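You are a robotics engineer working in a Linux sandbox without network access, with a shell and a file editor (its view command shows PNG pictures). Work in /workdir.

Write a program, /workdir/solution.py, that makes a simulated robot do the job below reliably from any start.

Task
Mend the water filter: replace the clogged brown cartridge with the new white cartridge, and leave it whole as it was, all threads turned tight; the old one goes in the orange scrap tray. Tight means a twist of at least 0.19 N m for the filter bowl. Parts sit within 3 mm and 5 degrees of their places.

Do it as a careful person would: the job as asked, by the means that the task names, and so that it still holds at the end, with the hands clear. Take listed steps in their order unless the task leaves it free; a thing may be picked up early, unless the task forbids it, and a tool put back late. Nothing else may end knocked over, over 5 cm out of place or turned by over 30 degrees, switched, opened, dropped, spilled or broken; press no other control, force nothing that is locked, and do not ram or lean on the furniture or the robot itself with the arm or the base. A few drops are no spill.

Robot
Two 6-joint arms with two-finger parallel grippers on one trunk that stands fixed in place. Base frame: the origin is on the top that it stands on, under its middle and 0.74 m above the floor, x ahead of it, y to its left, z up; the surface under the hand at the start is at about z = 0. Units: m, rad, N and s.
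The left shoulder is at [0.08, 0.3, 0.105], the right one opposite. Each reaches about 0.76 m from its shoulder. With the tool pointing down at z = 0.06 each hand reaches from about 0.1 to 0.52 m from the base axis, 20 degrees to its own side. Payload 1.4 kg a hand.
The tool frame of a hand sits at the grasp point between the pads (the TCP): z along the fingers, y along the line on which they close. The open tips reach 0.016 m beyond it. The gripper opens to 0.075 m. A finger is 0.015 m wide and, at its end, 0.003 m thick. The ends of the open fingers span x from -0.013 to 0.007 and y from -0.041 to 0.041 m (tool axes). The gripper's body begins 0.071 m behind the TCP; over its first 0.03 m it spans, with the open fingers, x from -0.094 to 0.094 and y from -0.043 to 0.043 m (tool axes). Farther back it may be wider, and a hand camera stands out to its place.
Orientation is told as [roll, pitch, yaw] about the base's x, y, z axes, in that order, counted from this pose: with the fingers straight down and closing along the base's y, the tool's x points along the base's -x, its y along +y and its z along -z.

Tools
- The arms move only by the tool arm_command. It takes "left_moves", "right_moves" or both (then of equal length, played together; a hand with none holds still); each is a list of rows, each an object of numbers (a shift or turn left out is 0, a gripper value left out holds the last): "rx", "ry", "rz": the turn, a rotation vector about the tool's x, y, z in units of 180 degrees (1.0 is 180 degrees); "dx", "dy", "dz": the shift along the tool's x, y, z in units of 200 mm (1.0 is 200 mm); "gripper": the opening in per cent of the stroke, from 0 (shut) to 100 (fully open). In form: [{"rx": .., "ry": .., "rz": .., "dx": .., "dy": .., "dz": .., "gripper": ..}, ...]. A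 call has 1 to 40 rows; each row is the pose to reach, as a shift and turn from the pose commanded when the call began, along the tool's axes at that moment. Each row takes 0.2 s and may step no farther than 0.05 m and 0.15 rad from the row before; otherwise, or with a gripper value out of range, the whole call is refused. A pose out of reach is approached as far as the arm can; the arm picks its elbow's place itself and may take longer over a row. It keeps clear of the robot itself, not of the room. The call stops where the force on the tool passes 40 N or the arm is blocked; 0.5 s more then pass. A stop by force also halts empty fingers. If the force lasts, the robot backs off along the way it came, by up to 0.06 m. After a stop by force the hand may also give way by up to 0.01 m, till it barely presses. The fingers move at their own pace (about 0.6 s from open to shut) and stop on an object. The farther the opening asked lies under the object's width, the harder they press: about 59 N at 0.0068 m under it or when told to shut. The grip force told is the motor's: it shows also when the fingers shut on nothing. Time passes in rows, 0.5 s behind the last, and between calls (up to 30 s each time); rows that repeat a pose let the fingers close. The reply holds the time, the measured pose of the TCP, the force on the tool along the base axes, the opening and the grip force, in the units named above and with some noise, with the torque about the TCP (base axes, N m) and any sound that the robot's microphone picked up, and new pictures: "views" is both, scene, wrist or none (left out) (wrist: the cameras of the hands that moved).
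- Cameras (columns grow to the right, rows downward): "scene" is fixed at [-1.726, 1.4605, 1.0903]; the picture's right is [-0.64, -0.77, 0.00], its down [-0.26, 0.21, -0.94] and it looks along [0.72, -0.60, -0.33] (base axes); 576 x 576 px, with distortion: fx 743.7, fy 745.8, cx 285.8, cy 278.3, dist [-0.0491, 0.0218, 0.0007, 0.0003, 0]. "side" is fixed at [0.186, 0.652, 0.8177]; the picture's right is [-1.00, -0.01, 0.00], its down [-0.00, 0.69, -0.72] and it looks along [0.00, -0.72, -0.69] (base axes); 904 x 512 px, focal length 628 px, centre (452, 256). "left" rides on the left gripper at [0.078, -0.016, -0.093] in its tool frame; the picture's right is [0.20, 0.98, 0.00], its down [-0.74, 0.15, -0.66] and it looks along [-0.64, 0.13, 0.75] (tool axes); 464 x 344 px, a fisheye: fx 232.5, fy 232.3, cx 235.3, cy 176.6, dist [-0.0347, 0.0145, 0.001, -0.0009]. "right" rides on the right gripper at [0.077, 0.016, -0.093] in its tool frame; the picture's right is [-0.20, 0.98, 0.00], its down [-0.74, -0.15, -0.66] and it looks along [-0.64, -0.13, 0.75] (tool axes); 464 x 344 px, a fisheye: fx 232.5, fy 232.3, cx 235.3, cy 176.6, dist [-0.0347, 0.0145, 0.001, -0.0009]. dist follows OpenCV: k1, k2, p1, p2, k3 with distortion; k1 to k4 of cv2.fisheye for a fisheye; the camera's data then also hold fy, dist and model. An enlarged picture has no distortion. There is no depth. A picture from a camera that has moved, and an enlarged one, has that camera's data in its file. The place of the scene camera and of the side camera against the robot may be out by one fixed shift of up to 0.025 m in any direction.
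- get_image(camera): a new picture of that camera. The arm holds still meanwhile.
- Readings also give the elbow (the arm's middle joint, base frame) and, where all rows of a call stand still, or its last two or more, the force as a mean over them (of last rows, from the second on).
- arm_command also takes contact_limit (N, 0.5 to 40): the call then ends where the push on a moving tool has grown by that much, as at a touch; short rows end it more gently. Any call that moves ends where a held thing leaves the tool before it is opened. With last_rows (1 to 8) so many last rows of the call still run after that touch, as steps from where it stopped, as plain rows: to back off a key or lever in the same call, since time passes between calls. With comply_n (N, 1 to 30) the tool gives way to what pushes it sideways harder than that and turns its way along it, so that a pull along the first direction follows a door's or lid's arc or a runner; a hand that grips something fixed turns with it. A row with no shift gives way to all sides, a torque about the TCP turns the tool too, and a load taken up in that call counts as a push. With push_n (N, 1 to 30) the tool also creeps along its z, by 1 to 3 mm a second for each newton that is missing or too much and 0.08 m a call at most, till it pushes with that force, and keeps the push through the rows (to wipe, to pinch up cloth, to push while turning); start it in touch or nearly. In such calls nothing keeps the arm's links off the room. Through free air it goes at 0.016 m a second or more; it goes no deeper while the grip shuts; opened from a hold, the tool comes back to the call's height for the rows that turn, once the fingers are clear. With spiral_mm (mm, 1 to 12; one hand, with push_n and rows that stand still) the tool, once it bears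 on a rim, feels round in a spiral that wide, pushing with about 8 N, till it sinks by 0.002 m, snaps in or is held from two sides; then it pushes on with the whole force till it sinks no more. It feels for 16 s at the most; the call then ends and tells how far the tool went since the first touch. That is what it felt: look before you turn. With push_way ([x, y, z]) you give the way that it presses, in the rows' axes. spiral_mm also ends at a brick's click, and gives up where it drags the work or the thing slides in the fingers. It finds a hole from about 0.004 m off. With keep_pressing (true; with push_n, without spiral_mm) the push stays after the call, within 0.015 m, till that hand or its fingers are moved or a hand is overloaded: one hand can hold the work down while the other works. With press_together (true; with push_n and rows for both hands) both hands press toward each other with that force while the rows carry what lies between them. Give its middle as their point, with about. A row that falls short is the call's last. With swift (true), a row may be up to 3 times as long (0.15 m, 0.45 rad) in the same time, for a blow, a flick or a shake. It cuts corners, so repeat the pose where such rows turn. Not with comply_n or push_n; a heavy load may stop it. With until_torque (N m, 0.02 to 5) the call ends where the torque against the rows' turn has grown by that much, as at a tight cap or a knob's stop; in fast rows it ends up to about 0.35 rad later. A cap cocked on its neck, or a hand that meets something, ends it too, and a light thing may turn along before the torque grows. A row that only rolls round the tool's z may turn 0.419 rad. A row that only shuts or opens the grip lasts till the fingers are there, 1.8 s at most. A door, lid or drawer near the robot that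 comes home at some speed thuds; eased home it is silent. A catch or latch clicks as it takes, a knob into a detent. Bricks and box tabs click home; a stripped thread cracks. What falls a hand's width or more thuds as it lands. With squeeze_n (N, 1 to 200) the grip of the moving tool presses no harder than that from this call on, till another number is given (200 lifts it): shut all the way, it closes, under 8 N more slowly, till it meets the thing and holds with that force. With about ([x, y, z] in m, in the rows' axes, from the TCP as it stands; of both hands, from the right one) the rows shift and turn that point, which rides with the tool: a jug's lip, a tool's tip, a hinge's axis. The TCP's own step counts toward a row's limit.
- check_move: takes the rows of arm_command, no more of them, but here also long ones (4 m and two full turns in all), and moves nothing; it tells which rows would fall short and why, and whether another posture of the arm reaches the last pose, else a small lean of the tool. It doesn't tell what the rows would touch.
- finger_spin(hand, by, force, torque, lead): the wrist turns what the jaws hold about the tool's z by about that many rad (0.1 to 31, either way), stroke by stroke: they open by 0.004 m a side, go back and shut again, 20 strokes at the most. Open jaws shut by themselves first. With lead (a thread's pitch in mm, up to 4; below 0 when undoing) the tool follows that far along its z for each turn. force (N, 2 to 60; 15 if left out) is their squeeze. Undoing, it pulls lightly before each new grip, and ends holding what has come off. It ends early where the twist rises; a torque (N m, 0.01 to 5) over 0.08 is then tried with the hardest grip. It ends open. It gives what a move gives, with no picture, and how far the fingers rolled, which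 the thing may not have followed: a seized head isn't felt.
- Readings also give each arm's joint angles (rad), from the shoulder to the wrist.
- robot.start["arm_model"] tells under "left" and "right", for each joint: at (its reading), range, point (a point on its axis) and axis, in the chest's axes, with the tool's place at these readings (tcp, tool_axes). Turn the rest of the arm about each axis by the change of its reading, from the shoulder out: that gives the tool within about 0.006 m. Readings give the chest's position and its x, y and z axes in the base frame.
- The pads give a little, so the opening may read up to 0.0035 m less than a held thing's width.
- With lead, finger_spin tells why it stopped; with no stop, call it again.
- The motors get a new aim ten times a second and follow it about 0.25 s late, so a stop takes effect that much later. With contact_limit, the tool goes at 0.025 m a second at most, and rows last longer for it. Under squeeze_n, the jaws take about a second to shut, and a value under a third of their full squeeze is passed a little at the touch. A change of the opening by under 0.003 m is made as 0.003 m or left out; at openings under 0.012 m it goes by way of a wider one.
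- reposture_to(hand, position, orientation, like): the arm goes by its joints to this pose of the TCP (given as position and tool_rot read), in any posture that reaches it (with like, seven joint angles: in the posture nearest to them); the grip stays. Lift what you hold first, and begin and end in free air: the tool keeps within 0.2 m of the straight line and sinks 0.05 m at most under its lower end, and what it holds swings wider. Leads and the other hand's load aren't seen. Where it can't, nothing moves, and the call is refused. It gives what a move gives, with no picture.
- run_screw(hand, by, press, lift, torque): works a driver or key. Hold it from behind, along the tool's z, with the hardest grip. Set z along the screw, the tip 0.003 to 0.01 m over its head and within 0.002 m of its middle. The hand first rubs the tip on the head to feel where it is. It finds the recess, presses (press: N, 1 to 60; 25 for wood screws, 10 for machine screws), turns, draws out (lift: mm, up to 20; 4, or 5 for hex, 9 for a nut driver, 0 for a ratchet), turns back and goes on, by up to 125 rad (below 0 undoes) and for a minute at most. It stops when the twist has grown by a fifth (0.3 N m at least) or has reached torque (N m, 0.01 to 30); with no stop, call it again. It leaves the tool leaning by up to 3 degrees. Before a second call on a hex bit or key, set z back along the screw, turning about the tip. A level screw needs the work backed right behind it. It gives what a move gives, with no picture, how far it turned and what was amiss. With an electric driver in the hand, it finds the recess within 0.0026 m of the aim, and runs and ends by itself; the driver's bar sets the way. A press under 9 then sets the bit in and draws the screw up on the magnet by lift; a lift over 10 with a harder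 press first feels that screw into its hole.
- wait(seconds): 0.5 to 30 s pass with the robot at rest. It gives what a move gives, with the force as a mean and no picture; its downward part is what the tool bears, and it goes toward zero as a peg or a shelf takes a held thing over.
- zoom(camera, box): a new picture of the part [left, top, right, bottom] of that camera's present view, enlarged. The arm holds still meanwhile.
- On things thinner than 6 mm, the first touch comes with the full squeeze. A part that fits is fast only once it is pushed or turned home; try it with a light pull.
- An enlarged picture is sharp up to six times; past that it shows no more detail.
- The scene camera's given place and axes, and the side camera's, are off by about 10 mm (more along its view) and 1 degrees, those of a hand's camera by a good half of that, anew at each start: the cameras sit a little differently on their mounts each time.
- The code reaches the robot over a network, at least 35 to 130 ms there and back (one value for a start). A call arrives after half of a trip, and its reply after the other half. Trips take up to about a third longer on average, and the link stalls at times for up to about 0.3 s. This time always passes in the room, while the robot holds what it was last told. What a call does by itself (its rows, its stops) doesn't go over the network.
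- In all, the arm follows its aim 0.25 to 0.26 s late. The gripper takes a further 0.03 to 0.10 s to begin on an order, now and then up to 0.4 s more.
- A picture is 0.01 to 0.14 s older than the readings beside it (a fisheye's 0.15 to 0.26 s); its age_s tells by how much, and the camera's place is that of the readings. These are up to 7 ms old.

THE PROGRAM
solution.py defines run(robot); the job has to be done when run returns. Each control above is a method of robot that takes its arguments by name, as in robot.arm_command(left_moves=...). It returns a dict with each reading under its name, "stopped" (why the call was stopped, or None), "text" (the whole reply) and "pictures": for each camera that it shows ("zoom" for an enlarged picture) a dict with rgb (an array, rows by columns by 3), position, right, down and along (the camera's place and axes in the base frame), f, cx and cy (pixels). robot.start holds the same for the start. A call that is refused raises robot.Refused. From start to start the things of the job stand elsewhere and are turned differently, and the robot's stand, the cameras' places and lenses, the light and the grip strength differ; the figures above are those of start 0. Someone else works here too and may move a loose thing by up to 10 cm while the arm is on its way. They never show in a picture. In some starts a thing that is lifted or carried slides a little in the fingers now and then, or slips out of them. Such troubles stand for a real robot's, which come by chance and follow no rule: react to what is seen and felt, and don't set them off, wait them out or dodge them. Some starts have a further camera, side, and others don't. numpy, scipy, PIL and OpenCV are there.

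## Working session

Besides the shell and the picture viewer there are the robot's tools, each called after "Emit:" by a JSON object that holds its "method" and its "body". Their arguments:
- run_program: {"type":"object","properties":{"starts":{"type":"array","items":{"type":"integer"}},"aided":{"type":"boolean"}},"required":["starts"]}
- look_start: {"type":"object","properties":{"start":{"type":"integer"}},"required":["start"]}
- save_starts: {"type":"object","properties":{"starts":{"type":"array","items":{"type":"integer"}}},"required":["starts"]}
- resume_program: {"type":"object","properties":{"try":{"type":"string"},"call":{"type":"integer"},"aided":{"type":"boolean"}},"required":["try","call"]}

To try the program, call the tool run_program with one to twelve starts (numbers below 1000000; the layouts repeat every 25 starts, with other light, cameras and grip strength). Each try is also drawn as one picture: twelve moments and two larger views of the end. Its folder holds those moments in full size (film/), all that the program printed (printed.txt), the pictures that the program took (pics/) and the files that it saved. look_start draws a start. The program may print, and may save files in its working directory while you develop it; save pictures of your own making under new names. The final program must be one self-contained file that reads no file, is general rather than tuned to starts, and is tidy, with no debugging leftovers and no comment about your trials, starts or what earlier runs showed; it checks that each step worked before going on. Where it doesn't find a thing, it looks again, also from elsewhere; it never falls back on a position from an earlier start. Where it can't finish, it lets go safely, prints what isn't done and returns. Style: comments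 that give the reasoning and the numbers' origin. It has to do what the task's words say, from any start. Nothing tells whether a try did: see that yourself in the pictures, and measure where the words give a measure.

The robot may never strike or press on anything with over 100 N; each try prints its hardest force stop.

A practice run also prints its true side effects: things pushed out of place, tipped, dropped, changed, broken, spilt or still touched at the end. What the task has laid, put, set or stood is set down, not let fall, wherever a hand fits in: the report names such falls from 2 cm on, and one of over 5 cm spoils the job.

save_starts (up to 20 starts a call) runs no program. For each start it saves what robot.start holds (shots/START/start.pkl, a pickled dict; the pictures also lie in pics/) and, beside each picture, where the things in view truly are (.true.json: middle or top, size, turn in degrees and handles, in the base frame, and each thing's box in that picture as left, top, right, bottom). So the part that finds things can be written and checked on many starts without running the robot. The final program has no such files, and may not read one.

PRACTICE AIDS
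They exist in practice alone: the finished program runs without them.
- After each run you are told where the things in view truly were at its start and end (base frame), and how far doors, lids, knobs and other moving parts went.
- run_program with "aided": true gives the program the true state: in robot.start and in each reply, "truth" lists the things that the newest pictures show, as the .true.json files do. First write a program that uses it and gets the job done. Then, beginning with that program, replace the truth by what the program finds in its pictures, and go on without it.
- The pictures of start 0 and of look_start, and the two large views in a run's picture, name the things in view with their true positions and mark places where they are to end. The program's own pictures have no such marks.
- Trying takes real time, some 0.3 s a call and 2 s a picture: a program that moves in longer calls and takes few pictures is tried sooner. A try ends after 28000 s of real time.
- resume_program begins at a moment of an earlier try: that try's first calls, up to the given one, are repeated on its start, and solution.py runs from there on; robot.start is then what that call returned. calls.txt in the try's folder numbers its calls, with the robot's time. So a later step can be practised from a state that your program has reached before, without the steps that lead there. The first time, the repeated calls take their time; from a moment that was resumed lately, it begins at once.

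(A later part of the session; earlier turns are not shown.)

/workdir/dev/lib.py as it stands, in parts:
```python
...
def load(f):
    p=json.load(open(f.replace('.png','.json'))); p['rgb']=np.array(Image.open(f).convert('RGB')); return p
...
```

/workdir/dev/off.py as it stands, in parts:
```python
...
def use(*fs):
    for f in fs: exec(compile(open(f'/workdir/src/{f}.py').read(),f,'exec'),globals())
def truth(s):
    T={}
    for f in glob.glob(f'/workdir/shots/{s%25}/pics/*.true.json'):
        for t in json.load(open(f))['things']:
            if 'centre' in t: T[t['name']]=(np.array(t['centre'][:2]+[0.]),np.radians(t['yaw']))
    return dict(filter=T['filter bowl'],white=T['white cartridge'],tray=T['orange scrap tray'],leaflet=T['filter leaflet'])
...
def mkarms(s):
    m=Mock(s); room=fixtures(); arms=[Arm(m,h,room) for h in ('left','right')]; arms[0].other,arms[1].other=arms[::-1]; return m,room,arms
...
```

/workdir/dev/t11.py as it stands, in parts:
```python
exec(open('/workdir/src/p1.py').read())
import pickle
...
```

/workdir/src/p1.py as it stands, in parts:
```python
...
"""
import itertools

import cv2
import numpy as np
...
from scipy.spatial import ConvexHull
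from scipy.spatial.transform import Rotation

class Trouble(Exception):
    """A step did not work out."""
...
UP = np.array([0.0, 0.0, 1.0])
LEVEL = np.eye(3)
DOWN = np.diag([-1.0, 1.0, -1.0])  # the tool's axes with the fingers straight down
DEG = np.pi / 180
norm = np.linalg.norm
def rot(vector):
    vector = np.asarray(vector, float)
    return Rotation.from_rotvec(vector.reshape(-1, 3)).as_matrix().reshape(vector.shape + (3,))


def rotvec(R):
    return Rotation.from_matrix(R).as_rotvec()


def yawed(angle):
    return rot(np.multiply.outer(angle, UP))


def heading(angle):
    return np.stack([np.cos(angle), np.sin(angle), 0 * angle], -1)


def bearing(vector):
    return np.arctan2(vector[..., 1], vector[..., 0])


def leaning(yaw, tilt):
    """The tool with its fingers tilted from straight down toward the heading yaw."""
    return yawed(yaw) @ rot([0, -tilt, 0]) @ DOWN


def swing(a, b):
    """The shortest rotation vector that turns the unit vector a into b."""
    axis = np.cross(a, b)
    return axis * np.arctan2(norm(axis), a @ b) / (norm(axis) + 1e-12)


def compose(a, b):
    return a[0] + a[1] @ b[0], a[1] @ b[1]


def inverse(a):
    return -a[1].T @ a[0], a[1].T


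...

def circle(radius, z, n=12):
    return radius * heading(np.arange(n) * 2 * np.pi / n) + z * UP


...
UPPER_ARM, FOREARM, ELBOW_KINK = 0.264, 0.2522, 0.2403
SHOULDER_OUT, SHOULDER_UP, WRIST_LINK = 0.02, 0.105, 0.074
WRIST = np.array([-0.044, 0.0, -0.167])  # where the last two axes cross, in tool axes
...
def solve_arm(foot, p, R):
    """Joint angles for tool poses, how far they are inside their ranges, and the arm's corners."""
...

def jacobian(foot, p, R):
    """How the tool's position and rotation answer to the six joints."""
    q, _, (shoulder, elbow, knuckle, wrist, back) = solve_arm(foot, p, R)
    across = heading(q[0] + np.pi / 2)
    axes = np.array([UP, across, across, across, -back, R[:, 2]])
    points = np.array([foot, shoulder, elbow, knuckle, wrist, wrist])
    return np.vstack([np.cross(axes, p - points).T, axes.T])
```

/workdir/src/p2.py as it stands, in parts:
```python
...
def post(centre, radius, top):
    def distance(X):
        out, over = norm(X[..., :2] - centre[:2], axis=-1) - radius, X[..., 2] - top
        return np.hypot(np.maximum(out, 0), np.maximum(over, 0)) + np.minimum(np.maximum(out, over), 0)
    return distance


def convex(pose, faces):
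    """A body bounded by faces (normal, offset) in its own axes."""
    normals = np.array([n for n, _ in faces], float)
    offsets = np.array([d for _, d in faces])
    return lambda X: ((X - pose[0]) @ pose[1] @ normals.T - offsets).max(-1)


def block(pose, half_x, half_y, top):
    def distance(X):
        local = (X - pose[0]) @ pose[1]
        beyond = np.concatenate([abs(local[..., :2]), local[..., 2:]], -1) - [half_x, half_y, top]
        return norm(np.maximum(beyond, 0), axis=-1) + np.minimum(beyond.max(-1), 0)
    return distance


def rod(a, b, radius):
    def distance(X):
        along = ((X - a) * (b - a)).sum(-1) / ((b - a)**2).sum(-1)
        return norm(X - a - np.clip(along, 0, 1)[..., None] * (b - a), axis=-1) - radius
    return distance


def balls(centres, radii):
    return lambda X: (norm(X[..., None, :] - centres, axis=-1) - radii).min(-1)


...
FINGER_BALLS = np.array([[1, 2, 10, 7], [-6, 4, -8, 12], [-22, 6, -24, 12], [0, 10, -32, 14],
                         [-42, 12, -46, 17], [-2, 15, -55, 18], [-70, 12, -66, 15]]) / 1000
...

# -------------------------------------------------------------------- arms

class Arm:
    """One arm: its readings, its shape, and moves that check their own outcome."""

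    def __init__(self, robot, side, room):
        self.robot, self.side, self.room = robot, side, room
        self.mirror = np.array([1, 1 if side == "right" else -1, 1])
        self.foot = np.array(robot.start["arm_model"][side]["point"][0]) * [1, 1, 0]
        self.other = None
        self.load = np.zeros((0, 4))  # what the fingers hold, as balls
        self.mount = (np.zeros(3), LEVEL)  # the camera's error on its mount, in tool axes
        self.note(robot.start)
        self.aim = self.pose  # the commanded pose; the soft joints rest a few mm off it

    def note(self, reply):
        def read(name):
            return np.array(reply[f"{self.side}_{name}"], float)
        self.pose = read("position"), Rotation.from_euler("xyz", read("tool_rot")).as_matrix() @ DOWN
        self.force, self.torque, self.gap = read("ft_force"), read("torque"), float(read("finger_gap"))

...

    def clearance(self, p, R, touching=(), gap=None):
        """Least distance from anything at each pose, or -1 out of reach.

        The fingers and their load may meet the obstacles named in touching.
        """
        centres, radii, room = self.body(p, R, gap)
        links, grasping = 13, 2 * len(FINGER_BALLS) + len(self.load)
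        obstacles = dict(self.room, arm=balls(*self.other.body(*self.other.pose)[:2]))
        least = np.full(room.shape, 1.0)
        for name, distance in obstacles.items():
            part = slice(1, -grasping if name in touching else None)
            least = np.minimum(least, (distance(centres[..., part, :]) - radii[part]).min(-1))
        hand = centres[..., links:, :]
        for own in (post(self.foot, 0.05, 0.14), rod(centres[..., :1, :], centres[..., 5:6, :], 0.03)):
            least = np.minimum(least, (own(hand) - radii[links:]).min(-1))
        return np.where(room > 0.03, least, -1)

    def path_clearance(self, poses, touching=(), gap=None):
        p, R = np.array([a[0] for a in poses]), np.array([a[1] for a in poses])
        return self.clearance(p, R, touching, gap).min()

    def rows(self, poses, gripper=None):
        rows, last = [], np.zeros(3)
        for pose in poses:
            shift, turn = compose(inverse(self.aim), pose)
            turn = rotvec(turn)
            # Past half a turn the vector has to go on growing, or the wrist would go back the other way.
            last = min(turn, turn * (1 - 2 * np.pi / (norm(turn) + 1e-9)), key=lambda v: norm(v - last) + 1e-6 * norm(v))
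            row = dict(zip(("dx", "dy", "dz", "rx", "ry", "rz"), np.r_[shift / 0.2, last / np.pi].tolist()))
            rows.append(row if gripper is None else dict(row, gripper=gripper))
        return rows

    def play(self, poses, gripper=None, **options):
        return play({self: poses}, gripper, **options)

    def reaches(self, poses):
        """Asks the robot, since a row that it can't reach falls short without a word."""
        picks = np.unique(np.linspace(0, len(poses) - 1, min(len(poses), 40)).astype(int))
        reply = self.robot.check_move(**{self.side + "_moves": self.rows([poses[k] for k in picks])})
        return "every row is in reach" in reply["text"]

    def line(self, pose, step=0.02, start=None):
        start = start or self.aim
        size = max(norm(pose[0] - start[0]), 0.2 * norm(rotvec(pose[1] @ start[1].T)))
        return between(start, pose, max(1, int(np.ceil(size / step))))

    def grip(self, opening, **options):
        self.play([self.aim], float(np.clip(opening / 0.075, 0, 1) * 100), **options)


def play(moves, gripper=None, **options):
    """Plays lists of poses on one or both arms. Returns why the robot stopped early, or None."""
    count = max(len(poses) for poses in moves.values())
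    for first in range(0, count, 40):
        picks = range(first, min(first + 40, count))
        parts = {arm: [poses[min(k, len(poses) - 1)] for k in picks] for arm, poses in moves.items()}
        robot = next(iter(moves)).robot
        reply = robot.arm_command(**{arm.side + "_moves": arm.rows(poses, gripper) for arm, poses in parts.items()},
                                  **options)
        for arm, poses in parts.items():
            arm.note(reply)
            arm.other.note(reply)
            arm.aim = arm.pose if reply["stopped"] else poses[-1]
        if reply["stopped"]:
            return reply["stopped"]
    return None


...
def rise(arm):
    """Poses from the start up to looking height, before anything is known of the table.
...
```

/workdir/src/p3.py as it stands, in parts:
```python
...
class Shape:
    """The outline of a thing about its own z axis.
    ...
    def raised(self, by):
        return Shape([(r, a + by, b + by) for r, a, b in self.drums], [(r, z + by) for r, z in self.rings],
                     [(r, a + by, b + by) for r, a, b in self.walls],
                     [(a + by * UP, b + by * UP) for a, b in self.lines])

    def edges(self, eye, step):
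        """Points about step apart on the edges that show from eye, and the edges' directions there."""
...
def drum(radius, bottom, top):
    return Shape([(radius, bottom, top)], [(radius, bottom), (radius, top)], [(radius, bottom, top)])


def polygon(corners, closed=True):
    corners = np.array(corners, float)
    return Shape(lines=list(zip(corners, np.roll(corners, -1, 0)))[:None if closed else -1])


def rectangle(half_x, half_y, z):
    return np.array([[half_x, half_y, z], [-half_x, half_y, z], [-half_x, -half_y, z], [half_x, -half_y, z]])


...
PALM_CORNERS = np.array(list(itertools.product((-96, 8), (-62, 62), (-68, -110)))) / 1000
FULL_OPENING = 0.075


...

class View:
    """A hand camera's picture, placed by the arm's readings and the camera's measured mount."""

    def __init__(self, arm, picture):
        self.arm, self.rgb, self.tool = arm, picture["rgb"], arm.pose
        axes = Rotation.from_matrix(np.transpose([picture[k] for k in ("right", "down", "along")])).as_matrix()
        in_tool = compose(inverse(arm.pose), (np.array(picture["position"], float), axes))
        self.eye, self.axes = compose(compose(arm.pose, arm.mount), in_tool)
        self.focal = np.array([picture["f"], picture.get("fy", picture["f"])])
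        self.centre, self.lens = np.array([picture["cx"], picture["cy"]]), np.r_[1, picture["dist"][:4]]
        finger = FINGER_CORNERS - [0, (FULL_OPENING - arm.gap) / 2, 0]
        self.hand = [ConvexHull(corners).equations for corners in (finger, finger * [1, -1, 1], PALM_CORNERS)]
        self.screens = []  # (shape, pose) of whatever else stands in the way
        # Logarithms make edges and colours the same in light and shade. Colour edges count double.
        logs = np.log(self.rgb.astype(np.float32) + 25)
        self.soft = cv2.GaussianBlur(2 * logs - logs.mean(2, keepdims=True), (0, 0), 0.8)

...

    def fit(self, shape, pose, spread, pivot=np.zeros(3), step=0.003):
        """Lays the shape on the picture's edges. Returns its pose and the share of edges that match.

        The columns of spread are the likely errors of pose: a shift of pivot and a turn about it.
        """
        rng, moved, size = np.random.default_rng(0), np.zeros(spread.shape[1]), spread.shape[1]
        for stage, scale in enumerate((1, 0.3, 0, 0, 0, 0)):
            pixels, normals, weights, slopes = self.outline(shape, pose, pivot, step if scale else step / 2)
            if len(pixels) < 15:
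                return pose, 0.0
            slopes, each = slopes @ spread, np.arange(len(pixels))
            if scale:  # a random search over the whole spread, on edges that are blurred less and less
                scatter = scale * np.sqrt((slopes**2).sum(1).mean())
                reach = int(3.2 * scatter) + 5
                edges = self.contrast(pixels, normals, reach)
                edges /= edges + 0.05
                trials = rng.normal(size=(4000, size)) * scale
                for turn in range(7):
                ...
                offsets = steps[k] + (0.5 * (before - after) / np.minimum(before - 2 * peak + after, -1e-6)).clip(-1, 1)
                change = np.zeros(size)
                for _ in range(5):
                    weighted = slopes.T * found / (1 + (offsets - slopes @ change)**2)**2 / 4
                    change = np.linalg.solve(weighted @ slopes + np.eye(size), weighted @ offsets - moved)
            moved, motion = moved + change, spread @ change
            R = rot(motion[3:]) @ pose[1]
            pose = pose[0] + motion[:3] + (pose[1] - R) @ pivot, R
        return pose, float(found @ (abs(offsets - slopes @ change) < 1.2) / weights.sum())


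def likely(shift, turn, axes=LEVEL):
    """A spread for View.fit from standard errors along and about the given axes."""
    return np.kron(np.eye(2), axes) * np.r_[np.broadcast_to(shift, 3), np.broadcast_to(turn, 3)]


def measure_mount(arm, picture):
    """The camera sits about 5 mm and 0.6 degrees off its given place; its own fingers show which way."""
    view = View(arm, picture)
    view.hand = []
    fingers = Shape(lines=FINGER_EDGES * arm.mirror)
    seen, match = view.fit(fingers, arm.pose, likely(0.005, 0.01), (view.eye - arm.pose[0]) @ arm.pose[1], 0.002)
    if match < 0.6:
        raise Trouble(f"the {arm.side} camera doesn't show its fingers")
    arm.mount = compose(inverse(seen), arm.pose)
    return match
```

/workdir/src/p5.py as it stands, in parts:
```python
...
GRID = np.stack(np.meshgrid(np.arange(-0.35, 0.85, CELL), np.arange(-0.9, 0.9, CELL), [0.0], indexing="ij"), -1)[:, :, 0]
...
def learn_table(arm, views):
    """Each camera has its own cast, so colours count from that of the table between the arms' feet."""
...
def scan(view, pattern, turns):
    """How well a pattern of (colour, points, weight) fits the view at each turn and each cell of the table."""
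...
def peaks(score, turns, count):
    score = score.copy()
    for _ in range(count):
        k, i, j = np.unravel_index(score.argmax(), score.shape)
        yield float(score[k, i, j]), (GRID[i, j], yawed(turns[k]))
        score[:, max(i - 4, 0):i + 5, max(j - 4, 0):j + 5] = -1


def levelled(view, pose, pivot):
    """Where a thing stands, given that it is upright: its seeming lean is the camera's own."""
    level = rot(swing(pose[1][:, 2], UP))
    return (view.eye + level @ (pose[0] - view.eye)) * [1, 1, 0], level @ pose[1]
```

```bash
cd /workdir && python - <<'EOF'
s=open('src/p1.py').read()
a=s.index("def jacobian")
s=s[:a]+'''def tool_at(foot, q):
    """The tool's poses at these joint angles."""
    azimuth, lift, bend, wrist_pitch, side, roll = np.moveaxis(q, -1, 0)[..., None]
    out, across = heading(azimuth[..., 0]), heading(azimuth[..., 0] + np.pi / 2)
    upper, fore, link = (np.sin(angle) * out + np.cos(angle) * UP
                         for angle in (lift, lift + bend - ELBOW_KINK, lift + bend + wrist_pitch))
    wrist = foot + SHOULDER_OUT * out + SHOULDER_UP * UP + UPPER_ARM * upper + FOREARM * fore + WRIST_LINK * link
    z, back = np.cos(side) * link + np.sin(side) * across, np.cross(across, link)
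    x = np.cos(roll) * back + np.sin(roll) * np.cross(z, back)
    R = np.stack([x, np.cross(z, x), z], -1)
    return wrist - R @ WRIST, R
'''
open('dev/jac.py','w').write(open('src/p1.py').read()[a:])
s=s.replace('''    return yawed(yaw) @ rot([0, -tilt, 0]) @ DOWN''','''    return yawed(yaw) @ rot(np.multiply.outer(tilt, [0, -1, 0])) @ DOWN''')
s=s.replace('''def compose(a, b):
    return a[0] + a[1] @ b[0], a[1] @ b[1]''','''def compose(a, b):
    """Pose b, given in the axes of pose a (or of many poses a), in the outer axes."""
    return a[0] + a[1] @ b[0], a[1] @ b[1]''')
open('src/p1.py','w').write(s)

s=open('src/p2.py').read()
a=s.index("    def grip(self"); b=s.index("def play(moves")
s=s[:a]+'''    def joints(self, pose):
        return solve_arm(self.foot, *pose)[0]

    def nudge(self, pose, step=0.01, **options):
        """A short move in free air that allows for friction, so that the reading ends on pose."""
        now, goal = self.joints(self.pose), self.joints(pose)
        lag = self.joints(self.aim) - now
        sag = np.clip(lag - np.clip(lag, -DRAG, DRAG), -3 * DRAG, 3 * DRAG)
        aim = tool_at(self.foot, goal + sag + np.clip(lag + 3 * (goal - now), -DRAG, DRAG))
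        return self.play(self.line(aim, step) + [aim], **options)

    def grip(self, opening, **options):
        self.play([self.aim], float(np.clip(opening / FULL_OPENING, 0, 1) * 100), **options)

    def route(self, goal, upright, seed):
        """Poses from here to goal, along a roadmap of straight moves of the joints that favours open space.

        With upright the load leans by no more than 20 degrees on the way.
        """
        rng, count = np.random.default_rng(seed), 500 * (seed + 1)
        ends = np.array([self.joints(self.aim), self.joints(goal)])
        plumb = self.aim[1].T @ UP
        azimuth = rng.uniform(ends[:, 0].min() - 0.5, ends[:, 0].max() + 0.5, count)
        p = self.foot + rng.uniform(0.14, 0.38, (count, 1)) * heading(azimuth) + rng.uniform(0.1, 0.38, (count, 1)) * UP
        yaw = azimuth + rng.normal(0, 0.8, count)
        if upright:
            R = yawed(yaw - bearing(self.aim[1][:, 1]) + np.pi / 2) @ self.aim[1]
        else:
            R = leaning(yaw, rng.uniform(0, 90 * DEG, count)) @ yawed(rng.normal(0, 0.6, count))
        spread = solve_arm(self.foot, p, R)[0][self.clearance(p, R) > 0.025][:60 * (seed + 1)]
        near = np.repeat(ends, 80, 0) + rng.normal(size=(160, 6)) * rng.uniform(0.05, 0.3, (160, 1))

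        def clearance(q):
            p, R = tool_at(self.foot, q)
            return np.where(upright & (R[:, 2] @ plumb < np.cos(20 * DEG)), -1, self.clearance(p, R))

        def toll(clear):
            return 1 + (np.maximum(0.05 - clear, 0) / 0.012)**2

        near = near[np.argsort(-clearance(near).reshape(2, 80))[:, :12] + [[0], [80]]].reshape(-1, 6)
        nodes = np.vstack([ends, near, spread])
        least = min(0.012, clearance(ends).min() - 0.002)
        length = norm((nodes[:, None] - nodes) * LEVER, axis=-1) + 1e-6
        cost, checked = length + 0.03, set()  # what a move costs at least, until it has been checked
        while True:
            total, previous = dijkstra(np.where(np.isfinite(cost), cost, 0), indices=1, return_predecessors=True)
            if not np.isfinite(total[0]):
                return None
            chain = [0]
            while chain[-1] != 1:
                chain.append(previous[chain[-1]])
            unchecked = [move for move in zip(chain, chain[1:]) if move not in checked]
            if not unchecked:
                break
            for i, j in unchecked:
                clear = clearance(np.linspace(nodes[i], nodes[j], int(length[i, j] / 0.015) + 2))
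                # Weighting unchecked moves as if they were a little tight would hide good ones, so the
                # search is cut short instead by halving the toll.
                cost[i, j] = cost[j, i] = (0.03 + length[i, j] * toll(clear).mean()) if clear.min() > least else np.inf
                checked |= {(i, j), (j, i)}
        q = np.vstack([np.linspace(nodes[i], nodes[j], int(length[i, j] / 0.004) + 2)[1:] for i, j in zip(chain, chain[1:])])
        poses = [self.aim]
        for pose in zip(*tool_at(self.foot, q)):
            if len(self.line(pose, 0.022, poses[-1])) > 1:
                poses.append(pose)
        return poses[1:] + self.line(goal, 0.022, poses[-1])

    def travel(self, goal, upright=False):
        for seed in range(3):
            poses = self.route(goal, upright, seed)
            if poses and self.reaches(poses):
                stopped = self.play(poses + [goal])
                if stopped:
                    raise Trouble(f"the {self.side} arm was stopped on its way: {stopped}")
                return
        raise Trouble(f"the {self.side} arm finds no clear way")


'''+s[b:]
s=s.replace('''# -------------------------------------------------------------------- arms
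''','''# -------------------------------------------------------------------- arms

FULL_OPENING = 0.075
DRAG = np.array([0.13, 0.16, 0.13, 0.5, 0.45, 0.5]) * DEG  # two thirds of the lag that friction gives each joint
LEVER = np.array([0.3, 0.3, 0.3, 0.24, 0.17, 0.12])  # about how far the hand moves per radian of each joint

''')
open('src/p2.py','w').write(s)
s=open('src/p3.py').read().replace("FULL_OPENING = 0.075\n","")
open('src/p3.py','w').write(s)
EOF
cat > dev/t25.py <<'EOF'
exec(open('/workdir/dev/off.py').read()); use('p1','p2')
m,room,(l,r)=mkarms(0)
P=(np.array([.25,-.2,.15]),leaning(.3,.6)@yawed(.4)); Q=tool_at(r.foot,r.joints(P)); print(Q[0]-P[0],abs(Q[1]-P[1]).max())
T=truth(0); c,y=T['leaflet']; n=np.array([0,-.265,.125]); n/=norm(n)
room['leaflet']=convex((c,yawed(y)),[(n,-0.097*n[1]),((1,0,0),.21),((-1,0,0),.21),((0,0,1),.265),((0,1,0),.03)]); room['filter']=post(T['filter'][0],.035,.18)
for a in (l,r): a.play(rise(a))
for g in [(np.array([.14,-.47,.08]),leaning(-1.,.5)),(np.array([.2,-.02,.06]),leaning(1.,.2)),(np.array([.0,-.15,.08]),leaning(1.9,.3)),(np.array([.17,-.05,.3]),leaning(np.pi/2,np.pi/2))]:
    t0=time.time(); ps=r.route(g,False,0); print(round(time.time()-t0,2),ps and (len(ps),r.path_clearance(ps).round(3),r.clearance(*g).round(3)))
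    if ps: r.play(ps)
EOF
python dev/t25.py
```

```text
[-0. -0. -0.] 4.440892098500626e-16
0.4 (25, np.float64(-0.002), np.float64(-0.002))
1.14 (48, np.float64(0.009), np.float64(0.027))
1.05 (22, np.float64(-0.006), np.float64(-0.006))
0.56 (25, np.float64(0.006), np.float64(0.018))p2:226: UserWarning: Gimbal lock detected. Setting third angle to zero since it is not possible to uniquely determine all angles.
```

```bash
cd /workdir && python - <<'EOF'
s=open('src/p2.py').read()
# clearance with a target
a=s.index("    def clearance(self"); b=s.index("    def rows(self")
s=s[:a]+'''    def clearance(self, p, R, target=None, gap=None):
        """Least distance from anything at each pose, or -1 out of reach.

        With a target, the hand is meant to meet that obstacle, and its fingers may come near the table.
        """
        centres, radii, room = self.body(p, R, gap)
        links, grasping = 13, 2 * len(FINGER_BALLS) + len(self.load)
        obstacles = {**self.room, self.other: balls(*self.other.body(*self.other.pose)[:2])}
        least = np.full(room.shape, 1.0)
        for key, distance in obstacles.items():
            part = slice(1, links if key is target else -grasping if target and key == "table" else None)
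            least = np.minimum(least, (distance(centres[..., part, :]) - radii[part]).min(-1))
        hand = centres[..., links:, :]
        for own in (post(self.foot, 0.05, 0.14), rod(centres[..., :1, :], centres[..., 5:6, :], 0.036)):
            least = np.minimum(least, (own(hand) - radii[links:]).min(-1))
        return np.where(room > 0.03, least, -1)

'''+s[b:]
s=s.replace('''        self.load = np.zeros((0, 4))  # what the fingers hold, as balls
        self.mount = (np.zeros(3), LEVEL)  # the camera's error on its mount, in tool axes
        self.note(robot.start)
''','''        self.held = None  # the pile in the fingers, with its pose in tool axes
        self.load = np.zeros((0, 4))  # the same as balls
        self.table_tint = None
        self.note(robot.start)
        # The camera's pose in tool axes, as the robot gives it and as measured.
        self.given_camera = self.camera = compose(inverse(self.pose), camera_pose(robot.start["pictures"][side]))
''')
s=s.replace('''                # Weighting unchecked moves as if they were a little tight would hide good ones, so the
                # search is cut short instead by halving the toll.
''','')
s=s.replace('''class Arm:''','''def camera_pose(picture):
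    axes = np.transpose([picture[name] for name in ("right", "down", "along")])
    return np.array(picture["position"], float), Rotation.from_matrix(axes).as_matrix()


class Arm:''')
s=s.replace('''    return lambda X: (norm(X[..., None, :] - centres, axis=-1) - radii).min(-1)''','''    return lambda X: (cdist(X.reshape(-1, 3), centres) - radii).min(-1).reshape(X.shape[:-1])''')
open('src/p2.py','w').write(s)
s=open('src/p1.py').read()
s=s.replace("from scipy.spatial.transform","from scipy.spatial.distance import cdist\nfrom scipy.spatial.transform").replace("import itertools\n","import itertools\nfrom collections import namedtuple\n")
s=s.replace('''def circle(''','''def backed(pose, distance):
    """The tool drawn back along its fingers."""
    return pose[0] - distance * pose[1][..., 2], pose[1]


def circle(''')
open('src/p1.py','w').write(s)
s=open('src/p3.py').read()
a=s.index("        self.arm, self.rgb, self.tool"); b=s.index("        self.focal")
s=s[:a]+'''        self.arm, self.rgb = arm, picture["rgb"]
        self.tool = compose(camera_pose(picture), inverse(arm.given_camera))
        self.eye, self.axes = compose(self.tool, arm.camera)
'''+s[b:]
s=s.replace('''    def fit(self, shape, pose, spread, pivot=np.zeros(3), step=0.003):
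        """Lays the shape on the picture's edges. Returns its pose and the share of edges that match.
''','''    def fit(self, shape, pose, spread, pivot=np.zeros(3), step=0.003):
        """Lays the shape on the picture's edges.
''')
s=s.replace("return pose, 0.0","return Sight(pose, 0.0, 0.0)")
s=s.replace("return pose, float(found @ (abs(offsets - slopes @ change) < 1.2) / weights.sum())","match = found @ (abs(offsets - slopes @ change) < 1.2) / weights.sum()\n        return Sight(pose, float(match), float(weights.sum() * step / 2))")
s=s.replace('''class View:''','''Sight = namedtuple("Sight", "pose match length")  # match: the share of the edges, that long in all, that fit


class View:''')
a=s.index("    seen, match = view.fit(fingers")
s=s[:a]+'''    seen = view.fit(fingers, view.tool, likely(0.005, 0.01), arm.camera[0], 0.002)
    if seen.match > 0.75:
        arm.camera = compose(inverse(seen.pose), (view.eye, view.axes))
    return seen.match > 0.75
'''
open('src/p3.py','w').write(s)
EOF
cat > src/p4.py <<'EOF'


# ------------------------------------------------------------------ things
# Sizes are measured from pictures. A thing's z starts at its underside.
# Each thing has a shape for View.fit, a pattern of (colour, points, weight) for scan,
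# and a body for the arms to keep clear of.

Part = namedtuple("Part", "name radius height colour")
BASE = Part("base", 0.04, 0.042, "blue")
BROWN = Part("brown cartridge", 0.026, 0.025, "orange")
WHITE = Part("white cartridge", 0.026, 0.025, "white")
LOWER_MESH = Part("lower mesh", 0.0275, 0.01, "grey")
RESIN = Part("resin cartridge", 0.026, 0.025, "orange")
UPPER_MESH = Part("upper mesh", 0.0275, 0.01, "grey")
CARBON = Part("carbon cartridge", 0.026, 0.025, "grey")
STRAINER = Part("strainer", 0.0275, 0.0105, "green")
BOWL = Part("bowl", 0.034, 0.1455, "blue")
UPPER_PARTS = [RESIN, UPPER_MESH, CARBON, STRAINER]
CLOGGED = [BASE, BROWN, LOWER_MESH, *UPPER_PARTS, BOWL]
MENDED = [BASE, WHITE, LOWER_MESH, *UPPER_PARTS, BOWL]

SPIGOT = 0.007  # its height; it is 0.016 wide, with a 0.002 chamfer
BOWL_SEAT = 0.0345  # the tight bowl's rim over the table
BOWL_CAP = 0.1275  # the cap's top over the rim; the eight-sided knob stands on it
PITCH = 0.002


def outline_of(part):
    if part is BASE:
        neck = Shape([(0.03, 0.032, 0.04)], [(0.038, 0.034)])
        return polygon(rectangle(0.084, 0.0525, 0.006)) + drum(0.04, 0.006, 0.032) + neck
    if part is BOWL:  # clear between its blue collar and cap
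        return Shape([(0.034, 0, 0.012), (0.034, 0.1225, BOWL_CAP - 0.002), (0.017, BOWL_CAP, part.height)],
                     [(0.034, 0.012), (0.034, 0.1225), (0.032, BOWL_CAP)], [(0.034, 0.012, 0.1225)])
    return drum(part.radius, 0, part.height)


def border(half_x, half_y, z):
    corners = rectangle(half_x, half_y, z)
    return np.linspace(corners, np.roll(corners, -1, 0), 4, endpoint=False).reshape(-1, 3)


class Pile:
    """Parts that stand on one another: on the base, on the table or in a hand."""
    step, least_match = 0.003, 0.5

    def __init__(self, parts, pose=None):
        self.parts, self.pose = list(parts), pose
        self.name = parts[0].name
        self.turns = np.arange(0, 180 if BASE in parts else 1, 15) * DEG
        self.reach = 0.099 if BASE in parts else max(part.radius for part in parts)
        self.top = self.level(parts[-1]) + parts[-1].height
        self.pivot = self.top / 2 * UP

    def level(self, part):
        if part is BOWL:
            return BOWL_SEAT if BASE in self.parts else 0.0
        return sum(below.height for below in self.parts[:self.parts.index(part)])

    def shape(self):
        shape = sum((outline_of(part).raised(self.level(part)) for part in self.parts), Shape())
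        if BOWL not in self.parts:
            return shape + Shape([(0.008, 0, 0.006)], [(0.004, SPIGOT)], [(0.008, 0, 0.005)]).raised(self.top)
        if BASE not in self.parts:
            return shape + Shape(rings=[(0.034, 0)], walls=[(0.034, 0, 0.012)])
        inside = Shape([(0.0275, BASE.height, 0.147)])  # seen through the bowl, its edges are too faint
        return outline_of(BASE) + outline_of(BOWL).raised(BOWL_SEAT) + inside

    def pattern(self):
        lid = self.parts[-1]
        top = circle(0.024, self.top - 0.02) if lid is BOWL else circle(0.017, self.top)
        if BASE in self.parts:
            return [(lid.colour, top, 0.4), ("blue", circle(0.032, 0.03), 0.2),
                    ("wood", border(0.07, 0.04, 0.006), -0.2), ("wood", border(0.1, 0.068, 0), 0.2)]
        return [(lid.colour, top, 0.6), ("wood", circle(self.reach + 0.017, min(self.top / 2, 0.012), 16), 0.4)]

    def body(self):
        centre = self.pose[0]
        pieces = [post(centre, 0.034, self.top - 0.018), post(centre, 0.018, self.top)] if BOWL in self.parts else [
            post(centre, 0.028, self.top), post(centre, 0.008, self.top + SPIGOT)]
        if BASE in self.parts:  # with its two pipe stubs and its plate
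            pieces += [post(centre, 0.04, 0.034), block(self.pose, 0.067, 0.012, 0.032),
                       block(self.pose, 0.084, 0.0525, 0.008)]
        return lambda X: np.minimum.reduce([piece(X) for piece in pieces])

    def balls(self):
        """The held pile as an arm's load."""
        levels = np.linspace(0.005, self.top - 0.003, int(self.top / 0.035) + 2)
        centres = np.vstack([circle(self.reach - 0.006, z, 8) for z in levels])
        return np.c_[self.pose[0] + centres @ self.pose[1].T, np.full(len(centres), 0.009)]


class Tray:
    name, pose, step, least_match = "scrap tray", None, 0.003, 0.7
    turns, reach, floor, top = np.arange(0, 180, 10) * DEG, 0.08, 0.004, 0.028
    pivot = top * UP

    def shape(self):
        return polygon(rectangle(0.065, 0.055, self.top))

    def pattern(self):
        inside = np.vstack([border(0.056, 0.046, self.top), circle(0.025, self.top, 6)])
        return [("orange", inside, 0.6), ("orange", border(0.076, 0.066, self.top), -0.4)]

    def body(self):
        return block(self.pose, 0.065, 0.055, self.top)


class Leaflet:
    """The instructions, a leaning board that is only in the way."""
    name, pose, step, least_match = "leaflet", None, 0.008, 0.75
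    turns, pivot = np.arange(0, 360, 8) * DEG, 0.1 * UP
    corners = np.array([[-0.21, 0.028, 0.265], [-0.21, -0.097, 0], [0.21, -0.097, 0], [0.21, 0.028, 0.265]])

    def shape(self):
        return polygon(self.corners, closed=False)  # its top edge is lost against the wall

    def pattern(self):
        sides = np.linspace(self.corners[1:3], self.corners[::3], 9)[1:8:2] * [0.9, 1, 1]
        face = np.linspace(sides[:, 0], sides[:, 1], 9).reshape(-1, 3).round(4)
        around = np.vstack([np.linspace([-0.2, -0.115, 0], [0.2, -0.115, 0], 9), rectangle(0.235, 0.015, 0) - [0, 0.085, 0]])
        return [("print", face, 0.6), ("wood", around, 0.4)]

    def body(self):
        """A wedge, grown by 0.015 since it is only seen from afar."""
        front = np.array([0, -0.265, 0.125]) / 0.293
        back = np.array([0, 0.265, 0.069]) / 0.274
        faces = [(front, 0.088), (back, 0.094), ((1, 0, 0), 0.21), ((-1, 0, 0), 0.21), (UP, 0.265), ((0, -1, 0), 0.097)]
        return convex(self.pose, [(normal, offset + 0.015) for normal, offset in faces])
EOF
python - <<'EOF'
s=open('/workdir/src/p5.py').read()
a=s.index("def levelled")
s=s[:a]+'''def levelled(view, pose):
    """Where a thing stands, given that it is upright: its seeming lean is the camera's own."""
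    level = rot(swing(pose[1][:, 2], UP))
    return (view.eye + level @ (pose[0] - view.eye)) * [1, 1, 0], level @ pose[1]


def search(view, thing, within=None):
    """Sights of a thing anywhere on the table, or within that far of its last place, each with a weight."""
    score = scan(view, thing.pattern(), thing.turns)
    if within:
        score[:, norm(GRID - thing.pose[0], axis=-1) > within] = -1
    found, shape = [], thing.shape()
    for colour_fit, pose in peaks(score, thing.turns, 2):
        if colour_fit < 0.35:
            break
        # The colours fix the thing's place in the picture. A camera that leans or sits
        # otherwise than it is read moves it along the line of sight.
        ray = pose[0] + thing.pivot - view.eye
        slide = ray / min(ray[2], -0.2 * norm(ray))
        spread = np.hstack([0.04 * np.vstack([np.outer(slide, np.cross(LEVEL, ray)[:, 2]), LEVEL]),
                            0.007 * np.r_[slide, 0, 0, 0][:, None],
                            likely([2.2 * thing.step, 2.2 * thing.step, 0.002], [0.005, 0.005, 0.06])])
        sight = view.fit(shape, pose, spread, thing.pivot, thing.step)
        if sight.match > thing.least_match:
            found.append((colour_fit * sight.match**2 * sight.length / norm(ray), sight))
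    return sorted(found, key=lambda pair: -pair[0])[:1]


def place_in(views, thing, within=None):
    """The place on which most of the views agree, or None. Single views are up to 0.04 out."""
    found = [(weight, levelled(view, sight.pose)) for view in views for weight, sight in search(view, thing, within)]
    if not found:
        return None
    weights, places = np.array([w for w, _ in found]), np.array([pose[0] for _, pose in found])
    yaws = np.array([bearing(pose[1][:, 0]) for _, pose in found])
    near = cdist(places, places) < 0.07
    weights = weights * near[np.argmax(near @ weights)]
    fold = 1 if thing.turns[-1] > np.pi else 2  # most things look the same after half a turn
    return weights @ places / weights.sum(), yawed(np.angle(weights @ np.exp(1j * fold * yaws)) / fold)
'''
open('/workdir/src/p5.py','w').write(s)
EOF
cat > dev/t26.py <<'EOF'
exec(open('/workdir/dev/off.py').read()); use('p1','p2','p3','p4','p5')
RUNS={0:'019_start0',2:'020_start2',3:'020_start3',9:'020_start9',16:'020_start16',11:'020_start11'}
for s in RUNS:
    m,room,arms=mkarms(s); A={a.side:a for a in arms}; L=pickle.load(open(f'/workdir/runs/{RUNS[s]}/log.pkl','rb'))['log']; V=[]; T=truth(s); t0=time.time()
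    for k,l in enumerate(L[:16]):
        a=A[l['side']]
        if k<2: assert measure_mount(a,l['pic'])
        V.append(View(a,l['pic']))
    for a in arms: learn_table(a,[v for v in V if v.arm is a])
    out=[]
    for n,th in (('filter',Pile(CLOGGED)),('white',Pile([WHITE])),('tray',Tray()),('leaflet',Leaflet())):
        P=place_in(V,th); out.append((n,((P[0]-T[n][0])[:2]*1e3).round().tolist(),round((rotvec(P[1]@yawed(-T[n][1]))[2]/DEG+90)%180-90) if n!='white' else ''))
    print(s,out,round(time.time()-t0))
EOF
python dev/t26.py
```

```text
0 [('filter', [-7.0, 9.0], 1), ('white', [-0.0, -13.0], ''), ('tray', [-12.0, -26.0], 1), ('leaflet', [4.0, -1.0], 2)] 7
2 [('filter', [-6.0, -4.0], 0), ('white', [-2.0, -1.0], ''), ('tray', [-10.0, -0.0], 0), ('leaflet', [-11.0, -11.0], 0)] 8
3 [('filter', [-4.0, -11.0], -2), ('white', [7.0, -14.0], ''), ('tray', [8.0, -2.0], 2), ('leaflet', [11.0, 9.0], 2)] 7
9 [('filter', [-3.0, -5.0], -4), ('white', [-3.0, 2.0], ''), ('tray', [-2.0, -3.0], -1), ('leaflet', [16.0, -2.0], 1)] 7
16 [('filter', [5.0, 11.0], 0), ('white', [-0.0, -37.0], ''), ('tray', [-22.0, -6.0], 1), ('leaflet', [-7.0, 12.0], -2)] 8
11 [('filter', [9.0, -2.0], -3), ('white', [11.0, 18.0], ''), ('tray', [9.0, 9.0], 0), ('leaflet', [22.0, -5.0], -2)] 8
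```

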